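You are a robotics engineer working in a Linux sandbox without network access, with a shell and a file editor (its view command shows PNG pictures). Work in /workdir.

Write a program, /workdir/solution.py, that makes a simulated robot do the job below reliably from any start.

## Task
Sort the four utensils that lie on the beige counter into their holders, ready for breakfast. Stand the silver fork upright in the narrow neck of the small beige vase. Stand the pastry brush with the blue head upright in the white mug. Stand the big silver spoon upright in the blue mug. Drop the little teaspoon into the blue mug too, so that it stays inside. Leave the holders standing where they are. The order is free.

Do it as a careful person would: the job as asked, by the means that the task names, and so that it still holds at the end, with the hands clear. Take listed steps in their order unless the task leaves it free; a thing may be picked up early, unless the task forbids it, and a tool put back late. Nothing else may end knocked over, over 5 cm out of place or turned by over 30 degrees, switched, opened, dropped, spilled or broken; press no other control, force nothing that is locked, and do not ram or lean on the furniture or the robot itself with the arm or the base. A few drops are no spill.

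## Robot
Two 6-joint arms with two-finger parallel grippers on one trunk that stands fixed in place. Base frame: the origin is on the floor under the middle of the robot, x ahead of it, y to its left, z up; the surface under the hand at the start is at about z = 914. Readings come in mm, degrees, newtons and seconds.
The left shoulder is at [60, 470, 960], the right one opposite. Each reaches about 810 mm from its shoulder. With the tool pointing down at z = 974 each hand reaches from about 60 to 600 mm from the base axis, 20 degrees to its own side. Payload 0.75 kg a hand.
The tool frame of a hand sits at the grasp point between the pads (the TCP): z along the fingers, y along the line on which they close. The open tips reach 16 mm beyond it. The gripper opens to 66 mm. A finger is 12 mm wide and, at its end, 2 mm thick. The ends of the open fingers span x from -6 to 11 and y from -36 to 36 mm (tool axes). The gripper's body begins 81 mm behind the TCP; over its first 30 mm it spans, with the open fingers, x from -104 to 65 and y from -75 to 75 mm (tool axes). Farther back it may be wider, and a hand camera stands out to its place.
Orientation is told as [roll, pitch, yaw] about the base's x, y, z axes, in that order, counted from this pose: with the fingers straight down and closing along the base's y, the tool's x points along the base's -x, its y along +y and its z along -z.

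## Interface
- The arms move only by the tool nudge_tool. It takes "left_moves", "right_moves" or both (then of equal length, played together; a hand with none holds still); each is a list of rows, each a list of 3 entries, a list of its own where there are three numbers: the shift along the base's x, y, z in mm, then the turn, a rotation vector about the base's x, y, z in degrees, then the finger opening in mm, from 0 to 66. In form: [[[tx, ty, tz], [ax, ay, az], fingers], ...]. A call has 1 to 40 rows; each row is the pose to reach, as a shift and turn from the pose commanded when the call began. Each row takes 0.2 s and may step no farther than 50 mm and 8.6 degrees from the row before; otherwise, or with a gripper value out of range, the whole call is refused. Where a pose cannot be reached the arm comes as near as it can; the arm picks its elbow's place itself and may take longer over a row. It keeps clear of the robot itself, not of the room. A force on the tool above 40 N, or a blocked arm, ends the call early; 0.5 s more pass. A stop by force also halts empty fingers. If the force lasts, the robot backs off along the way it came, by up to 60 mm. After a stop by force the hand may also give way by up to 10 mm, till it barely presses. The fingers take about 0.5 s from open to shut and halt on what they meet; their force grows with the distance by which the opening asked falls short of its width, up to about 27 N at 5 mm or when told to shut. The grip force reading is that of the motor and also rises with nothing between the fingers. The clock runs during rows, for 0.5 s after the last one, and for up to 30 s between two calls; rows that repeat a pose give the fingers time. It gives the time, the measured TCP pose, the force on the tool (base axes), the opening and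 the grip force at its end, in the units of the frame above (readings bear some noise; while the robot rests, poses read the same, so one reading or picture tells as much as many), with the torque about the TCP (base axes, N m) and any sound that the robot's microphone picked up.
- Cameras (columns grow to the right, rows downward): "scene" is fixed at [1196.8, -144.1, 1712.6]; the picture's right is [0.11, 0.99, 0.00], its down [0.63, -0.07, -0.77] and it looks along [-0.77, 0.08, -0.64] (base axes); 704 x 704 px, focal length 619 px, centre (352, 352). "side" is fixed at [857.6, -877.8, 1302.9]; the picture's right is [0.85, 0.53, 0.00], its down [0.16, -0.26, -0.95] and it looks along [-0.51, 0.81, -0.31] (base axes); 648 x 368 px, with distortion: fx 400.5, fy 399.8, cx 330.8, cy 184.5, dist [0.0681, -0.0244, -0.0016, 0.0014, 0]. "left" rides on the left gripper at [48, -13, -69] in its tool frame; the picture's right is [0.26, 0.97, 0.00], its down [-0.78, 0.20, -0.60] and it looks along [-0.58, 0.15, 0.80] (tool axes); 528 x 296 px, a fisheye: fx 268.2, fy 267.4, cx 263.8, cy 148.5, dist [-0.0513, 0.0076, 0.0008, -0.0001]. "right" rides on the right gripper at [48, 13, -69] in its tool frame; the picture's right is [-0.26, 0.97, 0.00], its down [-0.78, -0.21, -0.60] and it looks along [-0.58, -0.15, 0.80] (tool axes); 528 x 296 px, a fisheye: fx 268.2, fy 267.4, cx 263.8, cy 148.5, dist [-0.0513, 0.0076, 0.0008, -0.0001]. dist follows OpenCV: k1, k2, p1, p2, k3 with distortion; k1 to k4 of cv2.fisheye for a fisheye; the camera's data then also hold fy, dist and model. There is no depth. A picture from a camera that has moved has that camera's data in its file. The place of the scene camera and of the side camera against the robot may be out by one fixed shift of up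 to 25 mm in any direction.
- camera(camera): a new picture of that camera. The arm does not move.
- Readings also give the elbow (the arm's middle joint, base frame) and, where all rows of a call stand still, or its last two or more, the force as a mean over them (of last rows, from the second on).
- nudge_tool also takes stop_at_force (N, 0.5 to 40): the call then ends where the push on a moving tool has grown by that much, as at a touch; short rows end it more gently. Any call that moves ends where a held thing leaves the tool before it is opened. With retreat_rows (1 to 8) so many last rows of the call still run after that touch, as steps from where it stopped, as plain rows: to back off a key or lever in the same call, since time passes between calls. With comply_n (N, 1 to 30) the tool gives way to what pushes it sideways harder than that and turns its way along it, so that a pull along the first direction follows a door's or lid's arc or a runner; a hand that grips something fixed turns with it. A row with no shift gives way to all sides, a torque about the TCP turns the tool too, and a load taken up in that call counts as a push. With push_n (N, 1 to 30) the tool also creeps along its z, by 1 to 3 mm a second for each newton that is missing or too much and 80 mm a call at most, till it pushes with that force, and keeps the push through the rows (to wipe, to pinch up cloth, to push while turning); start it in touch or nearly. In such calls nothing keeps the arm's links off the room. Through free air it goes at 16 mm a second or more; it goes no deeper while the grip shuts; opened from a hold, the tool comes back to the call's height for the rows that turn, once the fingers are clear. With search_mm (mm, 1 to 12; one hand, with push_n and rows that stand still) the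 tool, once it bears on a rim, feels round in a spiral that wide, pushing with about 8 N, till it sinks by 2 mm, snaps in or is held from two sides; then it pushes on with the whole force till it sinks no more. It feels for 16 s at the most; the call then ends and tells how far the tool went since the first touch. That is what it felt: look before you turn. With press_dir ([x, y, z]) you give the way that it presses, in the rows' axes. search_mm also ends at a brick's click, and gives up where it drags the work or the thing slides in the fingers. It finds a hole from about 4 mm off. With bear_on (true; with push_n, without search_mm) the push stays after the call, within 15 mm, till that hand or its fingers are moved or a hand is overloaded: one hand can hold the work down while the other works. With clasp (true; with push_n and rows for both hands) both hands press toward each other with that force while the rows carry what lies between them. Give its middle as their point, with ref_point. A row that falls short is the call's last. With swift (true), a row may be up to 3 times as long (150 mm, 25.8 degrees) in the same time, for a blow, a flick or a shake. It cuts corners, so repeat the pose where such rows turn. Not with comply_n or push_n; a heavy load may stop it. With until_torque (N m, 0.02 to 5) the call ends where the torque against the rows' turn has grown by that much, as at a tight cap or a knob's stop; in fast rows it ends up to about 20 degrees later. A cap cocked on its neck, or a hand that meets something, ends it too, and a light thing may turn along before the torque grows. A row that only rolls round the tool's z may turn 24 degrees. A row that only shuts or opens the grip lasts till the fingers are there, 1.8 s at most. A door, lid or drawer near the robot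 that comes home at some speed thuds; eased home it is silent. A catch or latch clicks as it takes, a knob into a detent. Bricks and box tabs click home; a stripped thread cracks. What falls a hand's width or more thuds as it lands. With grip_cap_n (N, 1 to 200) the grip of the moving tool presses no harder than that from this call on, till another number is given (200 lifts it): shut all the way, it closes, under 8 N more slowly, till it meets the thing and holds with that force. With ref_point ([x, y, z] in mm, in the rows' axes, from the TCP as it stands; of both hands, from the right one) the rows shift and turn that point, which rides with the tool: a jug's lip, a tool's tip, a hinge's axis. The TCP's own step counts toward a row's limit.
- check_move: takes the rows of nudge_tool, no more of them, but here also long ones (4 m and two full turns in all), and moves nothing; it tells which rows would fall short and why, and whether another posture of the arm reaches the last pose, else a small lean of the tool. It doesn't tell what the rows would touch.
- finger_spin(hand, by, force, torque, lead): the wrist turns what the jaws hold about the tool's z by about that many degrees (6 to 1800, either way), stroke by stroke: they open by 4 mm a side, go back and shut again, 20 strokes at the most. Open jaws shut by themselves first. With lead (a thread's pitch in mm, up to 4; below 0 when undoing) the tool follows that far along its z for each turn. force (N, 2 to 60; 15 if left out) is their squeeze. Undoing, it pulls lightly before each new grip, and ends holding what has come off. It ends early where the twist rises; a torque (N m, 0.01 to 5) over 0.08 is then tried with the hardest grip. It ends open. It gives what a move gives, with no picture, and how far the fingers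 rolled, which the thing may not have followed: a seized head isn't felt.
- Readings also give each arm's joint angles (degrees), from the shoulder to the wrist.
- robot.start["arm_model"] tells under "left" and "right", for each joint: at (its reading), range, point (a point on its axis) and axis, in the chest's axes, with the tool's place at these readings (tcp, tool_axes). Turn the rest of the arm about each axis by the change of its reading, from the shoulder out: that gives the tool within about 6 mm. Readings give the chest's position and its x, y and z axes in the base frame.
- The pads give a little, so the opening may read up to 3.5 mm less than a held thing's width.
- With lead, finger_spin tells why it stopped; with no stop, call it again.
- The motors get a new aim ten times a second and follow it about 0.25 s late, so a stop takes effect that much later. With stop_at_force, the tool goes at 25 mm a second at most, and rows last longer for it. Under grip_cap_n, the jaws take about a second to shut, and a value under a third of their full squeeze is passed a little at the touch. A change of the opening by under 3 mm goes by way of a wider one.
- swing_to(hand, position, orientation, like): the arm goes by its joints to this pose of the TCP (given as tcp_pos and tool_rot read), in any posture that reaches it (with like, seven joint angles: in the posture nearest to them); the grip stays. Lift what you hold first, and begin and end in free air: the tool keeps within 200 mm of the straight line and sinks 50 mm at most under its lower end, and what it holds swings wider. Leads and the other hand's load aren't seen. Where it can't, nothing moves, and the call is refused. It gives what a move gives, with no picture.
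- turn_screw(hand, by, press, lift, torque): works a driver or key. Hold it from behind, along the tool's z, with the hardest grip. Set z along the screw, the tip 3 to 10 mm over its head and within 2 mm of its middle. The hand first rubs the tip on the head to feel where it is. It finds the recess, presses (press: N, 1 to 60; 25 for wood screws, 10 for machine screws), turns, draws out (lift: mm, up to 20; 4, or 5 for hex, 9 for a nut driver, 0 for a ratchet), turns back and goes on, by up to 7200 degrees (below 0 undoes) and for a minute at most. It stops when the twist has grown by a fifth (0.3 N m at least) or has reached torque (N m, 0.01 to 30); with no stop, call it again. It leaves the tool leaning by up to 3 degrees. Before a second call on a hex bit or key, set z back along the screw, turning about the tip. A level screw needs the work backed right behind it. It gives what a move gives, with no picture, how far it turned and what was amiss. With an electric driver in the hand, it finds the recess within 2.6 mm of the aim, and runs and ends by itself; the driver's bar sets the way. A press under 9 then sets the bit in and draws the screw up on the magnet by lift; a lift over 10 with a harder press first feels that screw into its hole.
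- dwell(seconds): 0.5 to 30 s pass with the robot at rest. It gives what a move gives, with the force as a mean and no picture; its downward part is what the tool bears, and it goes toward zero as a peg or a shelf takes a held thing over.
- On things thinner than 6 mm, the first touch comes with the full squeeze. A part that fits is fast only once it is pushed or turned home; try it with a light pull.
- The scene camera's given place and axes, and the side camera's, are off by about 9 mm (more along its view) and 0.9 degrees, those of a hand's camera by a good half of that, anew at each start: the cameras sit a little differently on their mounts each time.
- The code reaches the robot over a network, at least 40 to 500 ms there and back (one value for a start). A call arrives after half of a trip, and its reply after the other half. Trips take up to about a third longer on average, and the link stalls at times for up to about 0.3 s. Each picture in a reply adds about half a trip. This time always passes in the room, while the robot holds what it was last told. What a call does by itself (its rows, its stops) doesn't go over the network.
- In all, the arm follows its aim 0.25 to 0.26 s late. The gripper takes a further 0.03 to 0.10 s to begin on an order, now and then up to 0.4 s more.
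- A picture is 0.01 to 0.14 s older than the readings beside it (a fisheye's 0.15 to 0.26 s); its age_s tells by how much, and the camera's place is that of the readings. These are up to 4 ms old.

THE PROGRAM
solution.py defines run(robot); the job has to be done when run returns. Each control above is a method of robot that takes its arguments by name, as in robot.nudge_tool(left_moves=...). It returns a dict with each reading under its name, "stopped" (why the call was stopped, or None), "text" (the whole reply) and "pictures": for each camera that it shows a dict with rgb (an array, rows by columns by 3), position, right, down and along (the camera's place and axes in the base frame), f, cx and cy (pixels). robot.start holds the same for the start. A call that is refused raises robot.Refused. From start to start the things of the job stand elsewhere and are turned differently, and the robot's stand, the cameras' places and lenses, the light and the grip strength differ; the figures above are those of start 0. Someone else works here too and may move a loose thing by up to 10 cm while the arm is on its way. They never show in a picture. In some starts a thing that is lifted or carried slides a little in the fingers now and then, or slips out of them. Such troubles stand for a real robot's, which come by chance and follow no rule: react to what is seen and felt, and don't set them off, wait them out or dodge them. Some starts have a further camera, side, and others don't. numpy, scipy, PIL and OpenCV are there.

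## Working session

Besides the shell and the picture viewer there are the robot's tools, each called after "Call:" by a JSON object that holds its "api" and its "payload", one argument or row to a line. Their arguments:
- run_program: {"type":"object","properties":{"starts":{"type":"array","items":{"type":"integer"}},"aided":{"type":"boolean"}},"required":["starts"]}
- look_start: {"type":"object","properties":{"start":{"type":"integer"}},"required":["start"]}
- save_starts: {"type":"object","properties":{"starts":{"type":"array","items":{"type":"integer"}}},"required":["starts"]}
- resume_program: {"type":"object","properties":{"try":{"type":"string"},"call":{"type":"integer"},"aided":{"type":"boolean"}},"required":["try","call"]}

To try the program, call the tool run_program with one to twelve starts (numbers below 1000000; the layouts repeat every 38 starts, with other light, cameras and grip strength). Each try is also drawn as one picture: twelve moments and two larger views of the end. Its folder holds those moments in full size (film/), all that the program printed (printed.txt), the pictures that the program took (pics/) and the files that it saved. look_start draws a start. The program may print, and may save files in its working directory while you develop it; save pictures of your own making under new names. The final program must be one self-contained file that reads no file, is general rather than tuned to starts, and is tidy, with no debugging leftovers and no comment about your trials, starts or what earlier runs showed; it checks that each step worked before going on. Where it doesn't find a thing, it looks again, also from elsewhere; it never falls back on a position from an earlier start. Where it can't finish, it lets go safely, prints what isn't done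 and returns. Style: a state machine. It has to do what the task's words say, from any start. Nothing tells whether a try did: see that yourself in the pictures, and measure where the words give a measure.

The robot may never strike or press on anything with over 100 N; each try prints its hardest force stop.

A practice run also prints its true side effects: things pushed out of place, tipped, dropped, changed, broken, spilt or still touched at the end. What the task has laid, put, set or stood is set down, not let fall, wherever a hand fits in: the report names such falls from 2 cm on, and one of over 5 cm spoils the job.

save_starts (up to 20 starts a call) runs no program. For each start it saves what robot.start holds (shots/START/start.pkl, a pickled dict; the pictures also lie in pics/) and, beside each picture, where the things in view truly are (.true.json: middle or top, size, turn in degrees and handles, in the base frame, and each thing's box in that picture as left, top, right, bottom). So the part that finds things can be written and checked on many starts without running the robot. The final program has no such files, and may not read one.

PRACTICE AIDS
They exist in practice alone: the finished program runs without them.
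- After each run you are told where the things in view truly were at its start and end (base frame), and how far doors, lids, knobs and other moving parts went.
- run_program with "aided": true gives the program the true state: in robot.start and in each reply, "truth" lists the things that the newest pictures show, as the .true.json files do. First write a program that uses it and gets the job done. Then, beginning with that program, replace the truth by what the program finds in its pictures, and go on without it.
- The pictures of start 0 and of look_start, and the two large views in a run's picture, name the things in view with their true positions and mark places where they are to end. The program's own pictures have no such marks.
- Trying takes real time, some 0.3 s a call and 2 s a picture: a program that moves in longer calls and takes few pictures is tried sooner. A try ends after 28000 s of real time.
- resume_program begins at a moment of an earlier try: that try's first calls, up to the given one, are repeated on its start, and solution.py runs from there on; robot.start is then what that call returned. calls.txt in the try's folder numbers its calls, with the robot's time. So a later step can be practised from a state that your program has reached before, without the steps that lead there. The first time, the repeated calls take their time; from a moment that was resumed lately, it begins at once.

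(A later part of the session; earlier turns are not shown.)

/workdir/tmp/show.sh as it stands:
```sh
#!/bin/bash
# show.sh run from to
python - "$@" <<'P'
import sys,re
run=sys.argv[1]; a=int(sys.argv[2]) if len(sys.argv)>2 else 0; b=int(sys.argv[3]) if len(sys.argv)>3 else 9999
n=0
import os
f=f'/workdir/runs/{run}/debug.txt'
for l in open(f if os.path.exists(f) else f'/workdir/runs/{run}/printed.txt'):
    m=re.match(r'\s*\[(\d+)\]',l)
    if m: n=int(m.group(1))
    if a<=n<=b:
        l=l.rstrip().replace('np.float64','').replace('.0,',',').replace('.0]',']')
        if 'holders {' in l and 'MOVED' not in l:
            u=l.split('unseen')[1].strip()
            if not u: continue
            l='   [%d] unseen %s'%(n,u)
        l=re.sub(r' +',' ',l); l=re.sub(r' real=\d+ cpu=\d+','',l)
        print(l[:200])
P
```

```bash
cd /workdir; bash tmp/show.sh 011_start167 68 110; ls runs/011_start167 runs/011_start167/film; cat src/c_shapes.py
```

```text
 [68] unseen {'blue mug'}
 [68] standing fork [190. 5. 0.] q=0.52 seen=1.7 lean 16 az -168 | vs truth dc [-1.3 0.6 -0.5] z [ 918.5 1106.6]/[915, 1110] tilt 102 yaw -163.0 (79,-170)
[68] t=195 CHOOSE fork right [191.6 15.8 3.1]
 plan brush Pick(cost=(0.0016000000000000003), hand='right', option=array([124., -10., 0., 0.]))
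[68] t=195 APPROACH brush right [124. -10. 0. 0.]
 [69] glide l vias 1 to [ 0. -19. 91. 0. 108. 0.] err [ 0.4 0.7 -2.4]
 [71] glide r vias 1 to [36. 9. 89. -4. 73. 23.] err [ 1.3 0.2 -2. ]
 calib ties 16
 [73] lying q=0.79 | vs truth dc [-1.2 2.3 -1.2] z [918. 919.5]/[914, 925] tilt 0 yaw 14.0 (0,14)
 [73] found brush q=0.79 seen=1.9 at [ 411.9 -221.8 14.5] up 1 | vs truth dc [-1.1 2.2 -1.2] z [918. 919.5]/[914, 925] tilt 0 yaw 14.0 (0,15)
[73] t=220 GRASP brush right [124. -10. 0. 0.]
 [74] reach r [ 429.9 -217.1 959.8] err [-0.3 -1.1 0. ] 0.5 F [2.9, 1.2, 6.4] w 45.6
 [76] lying q=0.79 | vs truth dc [-2.7 2.2 -1.2] z [918. 919.5]/[914, 925] tilt 0 yaw 14.0 (0,14)
 [76] found white mug q=0.23 seen=0.7 at [385.3 32.4]
 [76] unseen {'white mug'}
 [77] reach r [ 428.9 -216.8 945.8] err [0.2 0.1 0.9] 0.2 F [13.9, 9.2, 1.7] w 39.9
 [79] reach r [ 428.4 -217.2 931.8] err [-0.3 0.4 -0.4] 1.0 F [-8.8, -4.6, 7.8] w 39.9
 [80] grip r 0 -> 21.3/32.8 F [-3, -2, 10.2] z 931.4
 [81] reach r [ 428.4 -217.2 961.8] err [ 0.1 -0. -3.5] 0.8 F [0.1, -0.8, -9.4] w 21.3
 [82] reach r [ 418.1 -224.2 1011.8] err [-1.7 0.9 1.1] 0.2 F [0.2, 0.1, -10.5] w 21.3
[82] t=241 ROUTE brush right [0. 7. 0. 0.]
[82] t=241 CARRY brush right [280. 7. 0. 0.]
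 [83] glide r vias 1 to [ 21. 18. 89. 109. 85. -110.] err [ 2.6 0.5 -4.3]
[83] t=250 WATCH brush right [280. 7. 0. 0.]
 [84] glide l vias 0 to [-74. 24. 50. 29. 79. -27.] err [0.5 0.4 1.3]
[84] t=256 AIM brush right [280. 7. 0. 0.]
 [86] held q=0.69 seen=0.8 foot moved [ 0. -0.9 -1.5] tcp-in-utensil [122.1 -2.2 16.9] w=21.3 | vs truth dc [-1.2 2.4 -2.1] z [1069.5 1274.8]/[1070, 1277] tilt 97 yaw -72.0 (84,-72)
 [88] reach r [ 435.6 -126.6 1150.8] err [ 0.9 -0.5 -0.6] 0.3 F [4.2, 0.6, 3.4] w 21.3
[88] t=263 LOWER brush right [280. 7. 0. 0.]
 [89] reach r [ 435.6 -126.6 1135.8] err [ 0.2 -0.7 0.7] 0.3 F [2.6, 2.2, 5.1] w 21.3
 [91] held q=0.71 seen=1.1 foot moved [-1.4 -0.7 -2.4] tcp-in-utensil [121. 0.3 15.4] w=21.3 | vs truth dc [ 0.5 0.9 -1.3] z [1017.3 1222.4]/[1017, 1224] tilt 97 yaw -78.0 (84,-84)
 [92] reach r [ 431.1 -125.4 1132.9] err [ 0.2 0.9 -0.5] 0.5 F [15.4, 4.1, -3.6] w 21.3
 [93] reach r [ 431.5 -127.6 1104.9] err [-2.2 0.4 -0.3] 0.2 F [3, 1.6, 5.2] w 21.3
 [94] reach r [ 431.8 -129.3 1068.9] err [ 0.9 -0.2 0.7] 0.2 F [2.6, 1.4, 4.3] w 21.3
 [96] held q=0.71 seen=1.1 foot moved [-0.7 -1.3 -0.4] tcp-in-utensil [120.4 -1.8 15.3] w=21.3 | vs truth dc [-0.3 -0. -0.4] z [ 951.3 1156. ]/[951, 1157] tilt 98 yaw -77.0 (84,-85)
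 [97] reach r [ 434.2 -129.3 1051.2] err [-0.1 -0.4 -0.7] 0.4 F [-16.1, -4.6, 3.4] w 21.3
 [99] reach r [ 436.4 -128.5 1038.2] err [ 0.5 -0.6 0.5] 0.6 F [-11.9, -4.8, 5.1] w 21.3
[99] t=283 RELEASE brush right [280. 7. 0. 0.]
 [101] grip r 27 -> 27.0/0.2 F [-3.9, -1.8, -0.4] z 1039.7
 [102] grip r 46 -> 46.1/0.1 F [-2.6, -0.4, -0.2] z 1039.7
 [103] reach r [ 455.9 -174. 1040.3] err [0.4 0.2 1.2] 0.2 F [-15.5, -3.2, 2.9] w 46.1
[103] t=292 VERIFY brush right [280. 7. 0. 0.]
 [106] standing brush [280. 7. 0.] q=0.39 seen=2.2 lean 37 az -69 | vs truth dc [-7.2 6.2 -7.1] z [ 919.7 1085.2]/[918, 1100] tilt 123 yaw -77.0 (53,-69)
[106] t=292 CHOOSE brush right [291. 37.2 -9.4]
 plan spoon Pick(cost=(1.420097050740269), hand='left', option=array([130., -10., 0., 0.]))
[106] t=292 APPROACH spoon left [130. -10. 0. 0.]
 [107] glide r vias 1 to [ 0. -19. 91. 0. 108. 0.] err [-0.3 -1.2 -0.9]
 [108] glide l vias 1 to [-30. 45. 30. 2. 95. -12.] err [ 0. 0.7 -0.3]
 calib ties 17
 [110] lying q=0.79 | vs truth dc [-1.3 0.1 0.6] z [915.5 931.8]/[914, 932] tilt 0 yaw 162.0 (0,-18)
 [110] found spoon q=0.42 seen=1.7 at [569. 178.4 -18.6] up 1 | vs truth dc [26. -8.5 0.6] z [915.5 931.8]/[914, 932] tilt 0 yaw 162.0 (0,-19)
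[110] t=311 GRASP spoon left [130. -10. 0. 0.]
runs/011_start167:
calls.txt
debug.txt
film
film.png
log.pkl
pics
printed.txt
solution.py

runs/011_start167/film:
00_0s.png
01_60s.png
02_117s.png
03_165s.png
04_241s.png
05_312s.png
06_465s.png
07_503s.png
08_562s.png
09_678s.png
10_725s.png
11_773s.png


# -------------------------------------------------------------------- shapes

def ring(radius, height=0.0, count=24):
    return radius * heading(np.linspace(0, 360, count + 1)) + height * UP


def pieces(line, step):
    """Cuts a line of points into even pieces: their two ends, as an array (2, n, 3)."""
    run = np.r_[0, np.cumsum(norm(np.diff(line, axis=0)))]
    cuts = np.linspace(0, run[-1], max(2, round(run[-1] / step) + 1))
    points = np.stack([np.interp(cuts, run, line[:, k]) for k in range(3)], -1)
    return np.stack([points[:-1], points[1:]])


class Holder:
    """A round thing that stands on the counter.

    Its rim has the radii `lips`, its profile lists (height, radius), and posts (radius, height) enclose it.
    Inside, it has a floor of some thickness, and `depth` above that floor it is `bore` in radius.
    """

    def __init__(self, height, lips, profile, posts, floor=0.0, depth=0.0, bore=0.0):
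        self.height, self.lips, self.posts = height, lips, posts
        self.floor, self.depth, self.bore = floor, depth, bore
        self.profile = np.array(profile, float)
        self.radius = self.profile[:, 1].max()
        self.rim = np.concatenate([pieces(ring(radius, self.height, 48), 7.0) for radius in lips], 1)
        self.body = np.concatenate([ring(radius, height) for height, radius in profile])

    def outline(self, view, place):
        """Pieces of the rim and of the body's silhouette, about the foot's middle."""
        hull = cv2.convexHull(view.project(place + self.body).astype(np.float32), returnPoints=False).ravel()
        sides = pieces(self.body[np.r_[hull, hull[0]]], 7.0)
        return np.concatenate([self.rim, sides[:, sides[..., 2].max(0) < self.profile[-1, 0] - 1]], 1)


class Utensil:
    """A flat thing with its foot (the end that goes in first) at the origin, its length along x and its face toward z.

    Its sections list (distance from the foot, half width, height when it lies face up, depth of the bowl).
    It is held at the distance `neck`, and can rest on the counter rolled about its length by one of `rests`.
    Its stances in the holder list (lean, roll, cost), see `leaning`.
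    """

    def __init__(self, sections, thickness, neck, rests, holder, stances):
        self.sections, self.thickness, self.rests = np.array(sections, float), thickness, np.array(rests, float)
        self.neck, self.holder, self.stances = neck, holder, stances
        s, width, height, belly = self.sections.T
        self.length, edge = s[-1], np.c_[s, width, height]
        self.edge = pieces(np.concatenate([edge, edge[::-1] * [1, -1, 1], edge[:1]]), 6.0)
        self.belly = np.interp(self.edge[..., 0], s, belly)
        self.skin = np.concatenate([self.edge[0], self.spine(s) - belly[:, None] * UP])
        stations = np.linspace(5, self.length - 8, 14)
        self.balls = np.c_[self.spine(stations), np.clip(self.half_width(stations), 5, 16)]

    def spine(self, s):
        s = np.asarray(s, float)
        return np.stack([s, np.zeros_like(s), np.interp(s, self.sections[:, 0], self.sections[:, 2])], -1)

    def half_width(self, s):
        return np.interp(s, self.sections[:, 0], self.sections[:, 1])

    def outline(self, view, pose):
        """Pieces of the silhouette, in the utensil's own axes."""
        _, aside, up = (view.pose.p - pose.point(self.spine(self.length / 2))) @ pose.R
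        s, y, z = np.moveaxis(self.edge, -1, 0)
        lift = -np.sign(y.sum(0) * aside * up)
        wide, deep = abs(y * up) + 1e-6, self.belly * abs(aside) * (lift < 0)
        both = np.hypot(wide, deep)
        return np.stack([s, y * wide / both, z + lift * self.thickness / 2 - self.belly * deep / both], -1)


FORK = np.array([(0, 3, 1.5, 0), (5, 5.3, 1.5, 0), (25, 5.3, 1.8, 0), (60, 4, 6, 0), (95, 2.4, 11.5, 0),
                 (112, 2.7, 12.5, 0), (123, 5.5, 11, 0), (134, 10.5, 7.5, 0), (147, 12.5, 3, 0), (161, 12.5, 3, 0),
                 (178, 12, 10, 0), (195, 11, 21, 0)])
BRUSH = np.array([(0, 3, 4, 0), (3, 7, 4, 0), (9, 8.2, 4, 0), (60, 7.3, 4.5, 0), (90, 7.7, 4.5, 0), (120, 9.5, 4.5, 0),
                  (147, 13, 5, 0), (147.1, 17, 5.5, 0), (206, 17.5, 5.5, 0)])
SPOON = np.array([(0, 3.3, 14.5, 0), (6, 11, 14.5, 5), (17, 16.5, 14, 10), (32, 19.3, 13.5, 12), (46, 17, 13.5, 10),
                  (55, 12, 14.5, 6), (61, 4.7, 15.5, 1), (68, 2.5, 18, 0), (89, 2.4, 15.5, 0), (129, 4.2, 7, 0),
                  (164, 5, 1.8, 0), (184, 5.5, 1.5, 0), (189, 2.5, 1.5, 0)])
UTENSILS = {
    "fork": Utensil(FORK, 2.5, 106.0, (0, 180, 100, -100), "vase", [(7, 0, 0), (7, 180, 0.5), (7, 90, 2), (7, 270, 2)]),
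    "brush": Utensil(BRUSH, 8.0, 124.0, (0, 90), "white mug", [(7, 0, 0), (7, 180, 0), (7, 90, 0.5), (7, 270, 0.5)]),
    "spoon": Utensil(SPOON, 2.5, 130.0, (0, 180), "blue mug", [(14, 0, 0), (9, 180, 10)]),
    "teaspoon": Utensil(0.74 * SPOON, 2.0, 103.0, (0, 180), "blue mug", [(15, 0, 0), (13, 90, 1), (13, 180, 1), (13, 270, 1)]),
}
MUG = Holder(95.0, (34.5, 38.0), [(0, 34), (5, 37.5), (95, 38)], [(39, 95)], 6.0, 89.0, 34.0)
HANDLE = np.array([(46, 0, 80, 9), (62, 0, 75, 9), (70, 0, 58, 9), (66, 0, 40, 9), (50, 0, 24, 9)], float)
HOLDERS = {
    "timer": Holder(50.0, (30.0,), [(0, 27), (5, 30), (50, 30)], [(32, 63)]),
    "blue mug": MUG,
    "white mug": MUG,
    "vase": Holder(91.0, (17.0, 19.0), [(0, 20), (8, 26.5), (17, 30), (27, 31.3), (42, 28), (58, 22), (70, 16)],
                   [(31, 55), (20, 91)], 4.5, 72.0, 12.5),
}


def leaning(name, place, stance, gap=0.0, rise=0.0):
    """Poses of a utensil that leans in its holder, `gap` from the wall and with its foot `rise` over the floor.

    A stance is (azimuth of the lean, lean, roll); at a roll of 0 the utensil's face is toward the wall.
    """
    shape = UTENSILS[name]
    holder, (azimuth, lean, roll) = HOLDERS[shape.holder], stance[:3]
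    foot = shape.spine(0.0)
    R = about(1, lean) @ about(2, roll) @ frame(shape.spine(holder.depth) - foot, UP).T
    out, aside, up = np.moveaxis((shape.skin - foot) @ np.swapaxes(R, -1, -2), -1, 0)
    wall = np.sqrt(np.maximum(holder.bore ** 2 - aside ** 2, 0)) + 2 * np.maximum(up - max(holder.depth - rise, 30), 0)
    shift = (wall - out).min(-1) - shape.thickness / 2 - gap
    R = about(2, azimuth) @ R
    return Pose(place + (holder.floor + rise) * UP + shift[..., None] * heading(azimuth) - R @ foot, R)


# The robot as balls (x, y, z, radius) in the tool's axes; a finger's y counts from its pad.
FINGER = np.array([(0, 1, 12, 4)] + [(side * x, y, z, radius) for side in (-1, 1) for x, y, z, radius in
                                     [(4, 3, 2, 5), (8, 6, -12, 7), (12, 9, -30, 10), (17, 12, -55, 14)]], float)
PALM = np.array([(x, y, -93, 16) for x in (-9, 9) for y in range(-62, 63, 31)]
                + [(55, 0, -85, 21), (36, 0, -97, 14), (-100, 0, -118, 28), (-78, 0, -130, 28), (-45, 0, -125, 24),
                   (0, 0, -128, 38), (0, 0, -165, 42), (0, 0, -200, 42)], float)
LINK_STEPS = np.linspace(0.0, 0.85, 6)[:, None]


def hand_balls(opening):
    finger = FINGER + [0, opening / 2, 0, 0]
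    return np.concatenate([finger, finger * [1, -1, 1, 1], PALM])


def placed(pose, balls):
    centres = pose.apply(balls[:, :3])
    return np.concatenate([centres, np.broadcast_to(balls[:, 3:], centres.shape[:-1] + (1,))], -1)


def arm_balls(hand, q):
    elbow, wrist, _ = arm_joints(hand, q)
    elbow, wrist = elbow[..., None, :], wrist[..., None, :]
    centres = np.concatenate([elbow + LINK_STEPS * (wrist - elbow), elbow + LINK_STEPS[1:] * (SHOULDER[hand] - elbow)], -2)
    return np.concatenate([centres, np.full(centres.shape[:-1] + (1,), 38.0)], -1)


def robot_balls(hand, q, balls_on_tool):
    return np.concatenate([placed(forward(hand, q), balls_on_tool), arm_balls(hand, q)], -2)
```

```bash
cd /workdir; cat src/a_geom.py src/b_calib.py
```

```text
import itertools
from collections import Counter, namedtuple
from dataclasses import dataclass, field, replace

import cv2
import numpy as np
from scipy.optimize import least_squares
from scipy.sparse.csgraph import dijkstra
from scipy.spatial.distance import cdist
from scipy.spatial.transform import Rotation

# Lengths are in mm and angles in degrees, in the robot's base frame.
COUNTER = 914.0
UP = np.array([0.0, 0.0, 1.0])
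HANDS = ("left", "right")
OTHER = {"left": "right", "right": "left"}
SIDE = {"left": 1.0, "right": -1.0}


# ------------------------------------------------------------------ geometry

def sind(a):
    return np.sin(np.radians(a))


def cosd(a):
    return np.cos(np.radians(a))


def norm(v):
    return np.linalg.norm(v, axis=-1)


def unit(v):
    v = np.asarray(v, float)
    return v / (norm(v)[..., None] + 1e-12)


def wrap(a):
    return (a + 180.0) % 360.0 - 180.0


def heading(a):
    """Level unit vector(s) at the angle a from the base's x."""
    a = np.asarray(a, float)
    return np.stack([cosd(a), sind(a), np.zeros_like(a)], -1)


def bearing(v):
    return np.degrees(np.arctan2(v[..., 1], v[..., 0]))


def about(axis, a):
    """Rotation matrix (or a stack of them) about the axis 0, 1 or 2."""
    a = np.asarray(a, float)
    i, j = (axis + 1) % 3, (axis + 2) % 3
    m = np.zeros(a.shape + (3, 3))
    m[..., axis, axis] = 1.0
    m[..., i, i] = m[..., j, j] = cosd(a)
    m[..., j, i] = sind(a)
    m[..., i, j] = -sind(a)
    return m


def choices(*options):
    """All combinations, one row for each kind of option."""
    return np.array(list(itertools.product(*options)), float).T


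def turn(vector):
    return Rotation.from_rotvec(vector, degrees=True).as_matrix()


def turn_vector(matrix):
    return Rotation.from_matrix(matrix).as_rotvec(degrees=True)


def frame(z, x_hint):
    """Axes (as columns) with the given z, and x as near to the hint as can be."""
    z = unit(z)
    y = unit(np.cross(z, x_hint))
    return np.stack([np.cross(y, z), y, np.broadcast_to(z, y.shape)], -1)


class Pose:
    """A place p and axes R, or stacks of them."""

    def __init__(self, p, R):
        self.p, self.R = np.asarray(p, float), np.asarray(R, float)

    def __matmul__(self, other):
        return Pose(self.p + (self.R @ other.p[..., None])[..., 0], self.R @ other.R)

    def __getitem__(self, index):
        return Pose(self.p[index], self.R[index])

    def spread(self):
        """With one more stack axis, so that each pose meets all of another stack."""
        return Pose(self.p[..., None, :], self.R[..., None, :, :])

    def inverse(self):
        back = np.swapaxes(self.R, -1, -2)
        return Pose(-(back @ self.p[..., None])[..., 0], back)

    def apply(self, points):
        return np.asarray(points, float) @ np.swapaxes(self.R, -1, -2) + self.p[..., None, :]

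    def point(self, local):
        return self.p + self.R @ np.asarray(local, float)

    def shifted(self, shift):
        return Pose(self.p + shift, self.R)

    def adjusted(self, change):
        """Shifted by change[:3] and turned about its own place by change[3:]."""
        return Pose(self.p + change[:3], turn(change[3:]) @ self.R)


# ---------------------------------------------------------------- kinematics

TOOL_DOWN = np.diag([-1.0, 1.0, -1.0])
TOOL_IN_LINK = np.array([[0.0, 0.0, 1.0], [0.0, 1.0, 0.0], [-1.0, 0.0, 0.0]])
UPPER_ARM = np.array([60.0, 0.0, 300.0])
FOREARM = 300.0
WRIST_TO_TCP = 200.0
SHOULDER = {hand: np.array([60.0, 470.0 * SIDE[hand], 960.0]) for hand in HANDS}


def arm_joints(hand, q):
    """Elbow, wrist and the forearm's axes for joint angles q (waist first)."""
    waist = about(2, q[..., 0])
    elbow = SHOULDER[hand] + waist @ about(1, q[..., 1]) @ UPPER_ARM
    forearm = waist @ about(1, q[..., 1] + q[..., 2] - 90.0)
    return elbow, elbow + FOREARM * forearm[..., 0], forearm


def forward(hand, q):
    _, wrist, forearm = arm_joints(hand, q)
    R = forearm @ about(0, q[..., 3]) @ about(1, q[..., 4]) @ about(0, q[..., 5]) @ TOOL_IN_LINK
    return Pose(wrist + WRIST_TO_TCP * R[..., 2], R)


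def inverse(hand, pose):
    """Joint angles with the wrist bent the positive way; out of reach, the arm is straight."""
    w = pose.p - WRIST_TO_TCP * pose.R[..., 2] - SHOULDER[hand]
    upper, span = norm(UPPER_ARM), norm(w)
    crank = np.degrees(np.arctan2(UPPER_ARM[0], UPPER_ARM[2]))

    def corner(a, b, opposite):
        return np.degrees(np.arccos(np.clip((a * a + b * b - opposite ** 2) / (2 * a * b), -1, 1)))

    waist = bearing(w)
    shoulder = np.degrees(np.arctan2(norm(w[..., :2]), w[..., 2])) - corner(upper, span, FOREARM) - crank
    elbow = 180.0 - corner(upper, FOREARM, span) + crank
    forearm = about(2, waist) @ about(1, shoulder + elbow - 90.0)
    W = np.swapaxes(forearm, -1, -2) @ pose.R @ TOOL_IN_LINK.T
    wrist = np.degrees([np.arctan2(W[..., 1, 0], -W[..., 2, 0]),
                        np.arccos(np.clip(W[..., 0, 0], -1, 1)),
                        np.arctan2(W[..., 0, 1], W[..., 0, 2])])
    return np.stack([waist, shoulder, elbow, *wrist], -1)


def read_pose(reply, hand):
    R = Rotation.from_euler("xyz", reply[f"{hand}_tool_rot"], degrees=True).as_matrix()
    return Pose(reply[f"{hand}_tcp_pos"], R @ TOOL_DOWN)


# ------------------------------------------------------------------- cameras

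class View:
    """One picture with the lens and the pose of its camera."""

    def __init__(self, name, picture):
        self.name = name
        self.rgb = np.ascontiguousarray(picture["rgb"])
        axes = np.column_stack([picture["right"], picture["down"], picture["along"]])
        self.stated = Pose(picture["position"], Rotation.from_matrix(axes).as_matrix())
        self.pose = self.stated
        self.focal = np.array([picture["f"], picture.get("fy", picture["f"])], float)
        self.centre = np.array([picture["cx"], picture["cy"]], float) - 0.5
        self.fisheye = picture["dist"] if picture.get("model") == "fisheye" else None
        self.joints = None
        self.robot = np.zeros((0, 4))
        self.cache = {}

    def stretch(self, angle):
        return np.polyval([*self.fisheye[::-1], 1.0], angle * angle)

    def project(self, points, pose=None):
        pose = pose or self.pose
        v = (np.asarray(points, float) - pose.p) @ pose.R
        if self.fisheye is None:
            flat = v[..., :2] / np.maximum(v[..., 2:], 1e-3)
        else:
            radius = np.hypot(v[..., 0], v[..., 1]) + 1e-9
            angle = np.arctan2(radius, v[..., 2])
            flat = v[..., :2] * (angle * self.stretch(np.minimum(angle, 1.5)) / radius)[..., None]
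        return flat * self.focal + self.centre

    def rays(self, pixels):
        """Unit rays in the camera's own axes."""
        flat = (np.asarray(pixels, float) - self.centre) / self.focal
        if self.fisheye is None:
            return unit(np.concatenate([flat, np.ones_like(flat[..., :1])], -1))
        angle = radius = norm(flat)[..., None] + 1e-9
        for _ in range(8):
            angle = radius / self.stretch(angle)
        return np.concatenate([flat * np.sin(angle) / radius, np.cos(angle)], -1)

    def pixel_size(self, points):
        return norm(points - self.pose.p) / self.focal[0]


def hit_level(pose, rays, height=COUNTER):
    d = rays @ pose.R.T
    return pose.p + d * ((height - pose.p[2]) / np.minimum(d[..., 2:], -1e-3))


def sample(image, pixels, how=cv2.INTER_LINEAR):
    """Image values at pixel places of any shape; zero outside the picture."""
    flat = np.clip(pixels.reshape(-1, 2), -1e4, 1e4).astype(np.float32)
    count = len(flat)
    flat = np.resize(flat, (-(-count // 512), 512, 2))
    values = cv2.remap(image, flat, None, how)
    return values.reshape((-1,) + image.shape[2:])[:count].reshape(pixels.shape[:-1] + image.shape[2:])


def blur(image, sigma):
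    return cv2.GaussianBlur(image, (0, 0), sigma)


def grow(mask, radius):
    disc = cv2.getStructuringElement(cv2.MORPH_ELLIPSE, (2 * radius + 1,) * 2)
    return cv2.dilate(mask.astype(np.uint8), disc) > 0


class Chart:
    """A level grid over the counter, on which pictures are laid out as if seen from above."""

    def __init__(self, step, low=(220.0, -780.0), high=(940.0, 780.0)):
        self.step, self.low = step, np.array(low, float)
        axes = [np.arange(a, b, step) for a, b in zip(low, high)]
        self.xy = np.stack(np.meshgrid(*axes, indexing="ij"), -1)
        self.shape = self.xy.shape[:2]

    def points(self, height=COUNTER):
        return np.concatenate([self.xy, np.full(self.shape + (1,), height)], -1)

    def at(self, image, xy):
        return sample(image, ((xy[..., :2] - self.low) / self.step)[..., ::-1])


# --------------------------------------------------------------- calibration

SPECKLE_CHART = Chart(1.25)
PATCH = 20
SCENE_DOUBT = [20.0, 20.0, 20.0, 1.0, 1.0, 1.0]
JOINT_DOUBT = [1.5, 0.5, 0.5, 4.0, 3.0, 4.0]
MOUNT_DOUBT = [5.0, 5.0, 5.0, 0.5, 0.5, 0.5]
Posture = namedtuple("Posture", "name joints")


def speckle(view, pose):
    """The counter's fine grain as the view shows it from above, and where it shows it."""
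    rgb = view.rgb.astype(np.float32)
    light = rgb.mean(2)
    plain = (light > 0.55 * np.percentile(light, 80)) & (rgb.min(2) < 250) & (rgb[..., 2] > 0.45 * rgb[..., 0])
    plain = ~grow(~np.pad(plain, 1), 2)[1:-1, 1:-1]
    points = SPECKLE_CHART.points()
    pixels = view.project(points, pose)
    smear = norm(points - pose.p) ** 2 / abs(pose.p[2] - COUNTER) / view.focal[0]
    mask = (sample(plain.astype(np.uint8), pixels, cv2.INTER_NEAREST) * (smear < 3.5)).astype(np.float32)
    grey = sample(np.log(rgb + 8) @ np.float32([0.2, 0.35, 0.45]), pixels, cv2.INTER_CUBIC)

    def smooth(image, sigma):
        return blur(image * mask, sigma) / (blur(mask, sigma) + 1e-4)

    grain = smooth(grey, 0.9) - smooth(grey, 3.0)
    grain /= np.sqrt(smooth(grain * grain, 8.0)) + 1e-3
    return np.clip(grain, -2.5, 2.5) * mask, mask


def match_patches(seen, reference, reach):
    """Where patches of one grain map lie in another: two arrays of counter places."""
    (grain, mask), (known, known_mask) = seen, reference
    cover = cv2.blur(mask * known_mask, (2 * PATCH, 2 * PATCH))
    pairs = []
    for i, j in itertools.product(*(range(PATCH, n - PATCH, 24) for n in grain.shape)):
        if cover[i, j] < 0.6:
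            continue
        top, left = max(0, i - PATCH - reach), max(0, j - PATCH - reach)
        fit = cv2.matchTemplate(known[top:i + PATCH + reach, left:j + PATCH + reach],
                                grain[i - PATCH:i + PATCH, j - PATCH:j + PATCH], cv2.TM_CCORR)
        a, b = np.unravel_index(fit.argmax(), fit.shape)
        if 0 < a < fit.shape[0] - 1 and 0 < b < fit.shape[1] - 1 and fit[a, b] > 0.2 * 4 * PATCH ** 2:
            di, dj = ((lo - hi) / (2 * (lo - 2 * mid + hi) - 1e-6)
                      for lo, mid, hi in (fit[a - 1:a + 2, b], fit[a, b - 1:b + 2]))
            pairs.append([[i, j], [top + PATCH + a + di, left + PATCH + b + dj]])
    pairs = SPECKLE_CHART.low + SPECKLE_CHART.step * np.reshape(pairs, (-1, 2, 2))
    return pairs[:, 0], pairs[:, 1]


def on_counter(xy):
    return np.concatenate([xy, np.full(xy.shape[:-1] + (1,), COUNTER)], -1)


class Calibration:
    """Errors of the joints, of the hand cameras' mounts and of the scene camera's pose.

    They are fitted so that the counter's grain lies at the same places in all pictures.
    """

    def __init__(self, start):
        self.doubt = np.array(SCENE_DOUBT + 2 * (JOINT_DOUBT + MOUNT_DOUBT))
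        self.errors = np.zeros(len(self.doubt))
        self.mount = {hand: read_pose(start, hand).inverse() @ View(hand, start["pictures"][hand]).stated
                      for hand in HANDS}
        self.scene = self.reference = self.reference_pose = None
        self.ties = []

    def arm_errors(self, hand, errors=None):
        """The joints' offsets and the mount's error."""
        return (self.errors if errors is None else errors)[6:].reshape(2, 2, 6)[HANDS.index(hand)]

    def offsets(self, hand):
        return self.arm_errors(hand)[0]

    def camera_on_tool(self, hand, errors=None):
        return self.mount[hand].adjusted(self.arm_errors(hand, errors)[1])

    def camera_pose(self, view, errors=None):
        errors = self.errors if errors is None else errors
        if view.name not in HANDS:
            return view.stated.adjusted(errors[:6])
        q = view.joints + self.arm_errors(view.name, errors)[0]
        return forward(view.name, q) @ self.camera_on_tool(view.name, errors)

    def set_reference(self, scene):
        self.scene, self.reference_pose = scene, self.camera_pose(scene)
        self.reference = speckle(scene, self.reference_pose)

    def register(self, view, reaches):
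        """Pairs of rays, of a hand's view and of the scene camera, that meet on the counter."""
        guess = pose = self.camera_pose(view)
        for reach in reaches:
            here, there = match_patches(speckle(view, pose), self.reference, reach)
            if len(here) < 6:
                return None
            _, agree = cv2.estimateAffine2D(here.astype(np.float32), there.astype(np.float32),
                                            ransacReprojThreshold=3.0, maxIters=5000)
            agree = agree.ravel() > 0
            rays, there = unit(on_counter(here[agree]) - pose.p) @ pose.R, on_counter(there[agree])

            def misfit(change):
                miss = hit_level(guess.adjusted(change), rays) - there
                return np.r_[miss[:, :2].ravel(), change / [30, 30, 30, 5, 5, 5]]

            begin = np.r_[pose.p - guess.p, turn_vector(pose.R @ guess.R.T)]
            pose = guess.adjusted(least_squares(misfit, begin, loss="soft_l1").x)
        good = norm(hit_level(pose, rays) - there) < 1.5
        if good.sum() < 12:
            return None
        return rays[good], unit(there[good] - self.reference_pose.p) @ self.reference_pose.R

    def learn(self, view):
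        """Take a hand camera's picture into the fit; False if it shows too little counter."""
        pairs = self.register(view, (48, 10, 4))
        if pairs is None:
            return False
        keep = np.linspace(0, len(pairs[0]) - 1, min(len(pairs[0]), 30)).astype(int)
        self.ties.append((Posture(view.name, view.joints), pairs[0][keep], pairs[1][keep]))

        def misfit(errors):
            scene = self.camera_pose(self.scene, errors)
            miss = np.concatenate([(hit_level(self.camera_pose(seen, errors), rays) - hit_level(scene, scene_rays))[:, :2]
                                   for seen, rays, scene_rays in self.ties]).ravel() / 1.5
            return np.r_[miss / (1 + (miss / 2) ** 2) ** 0.25, errors / self.doubt]

        self.errors = least_squares(misfit, self.errors, method="lm", x_scale=self.doubt, max_nfev=300).x
        self.set_reference(self.scene)
        return True
```

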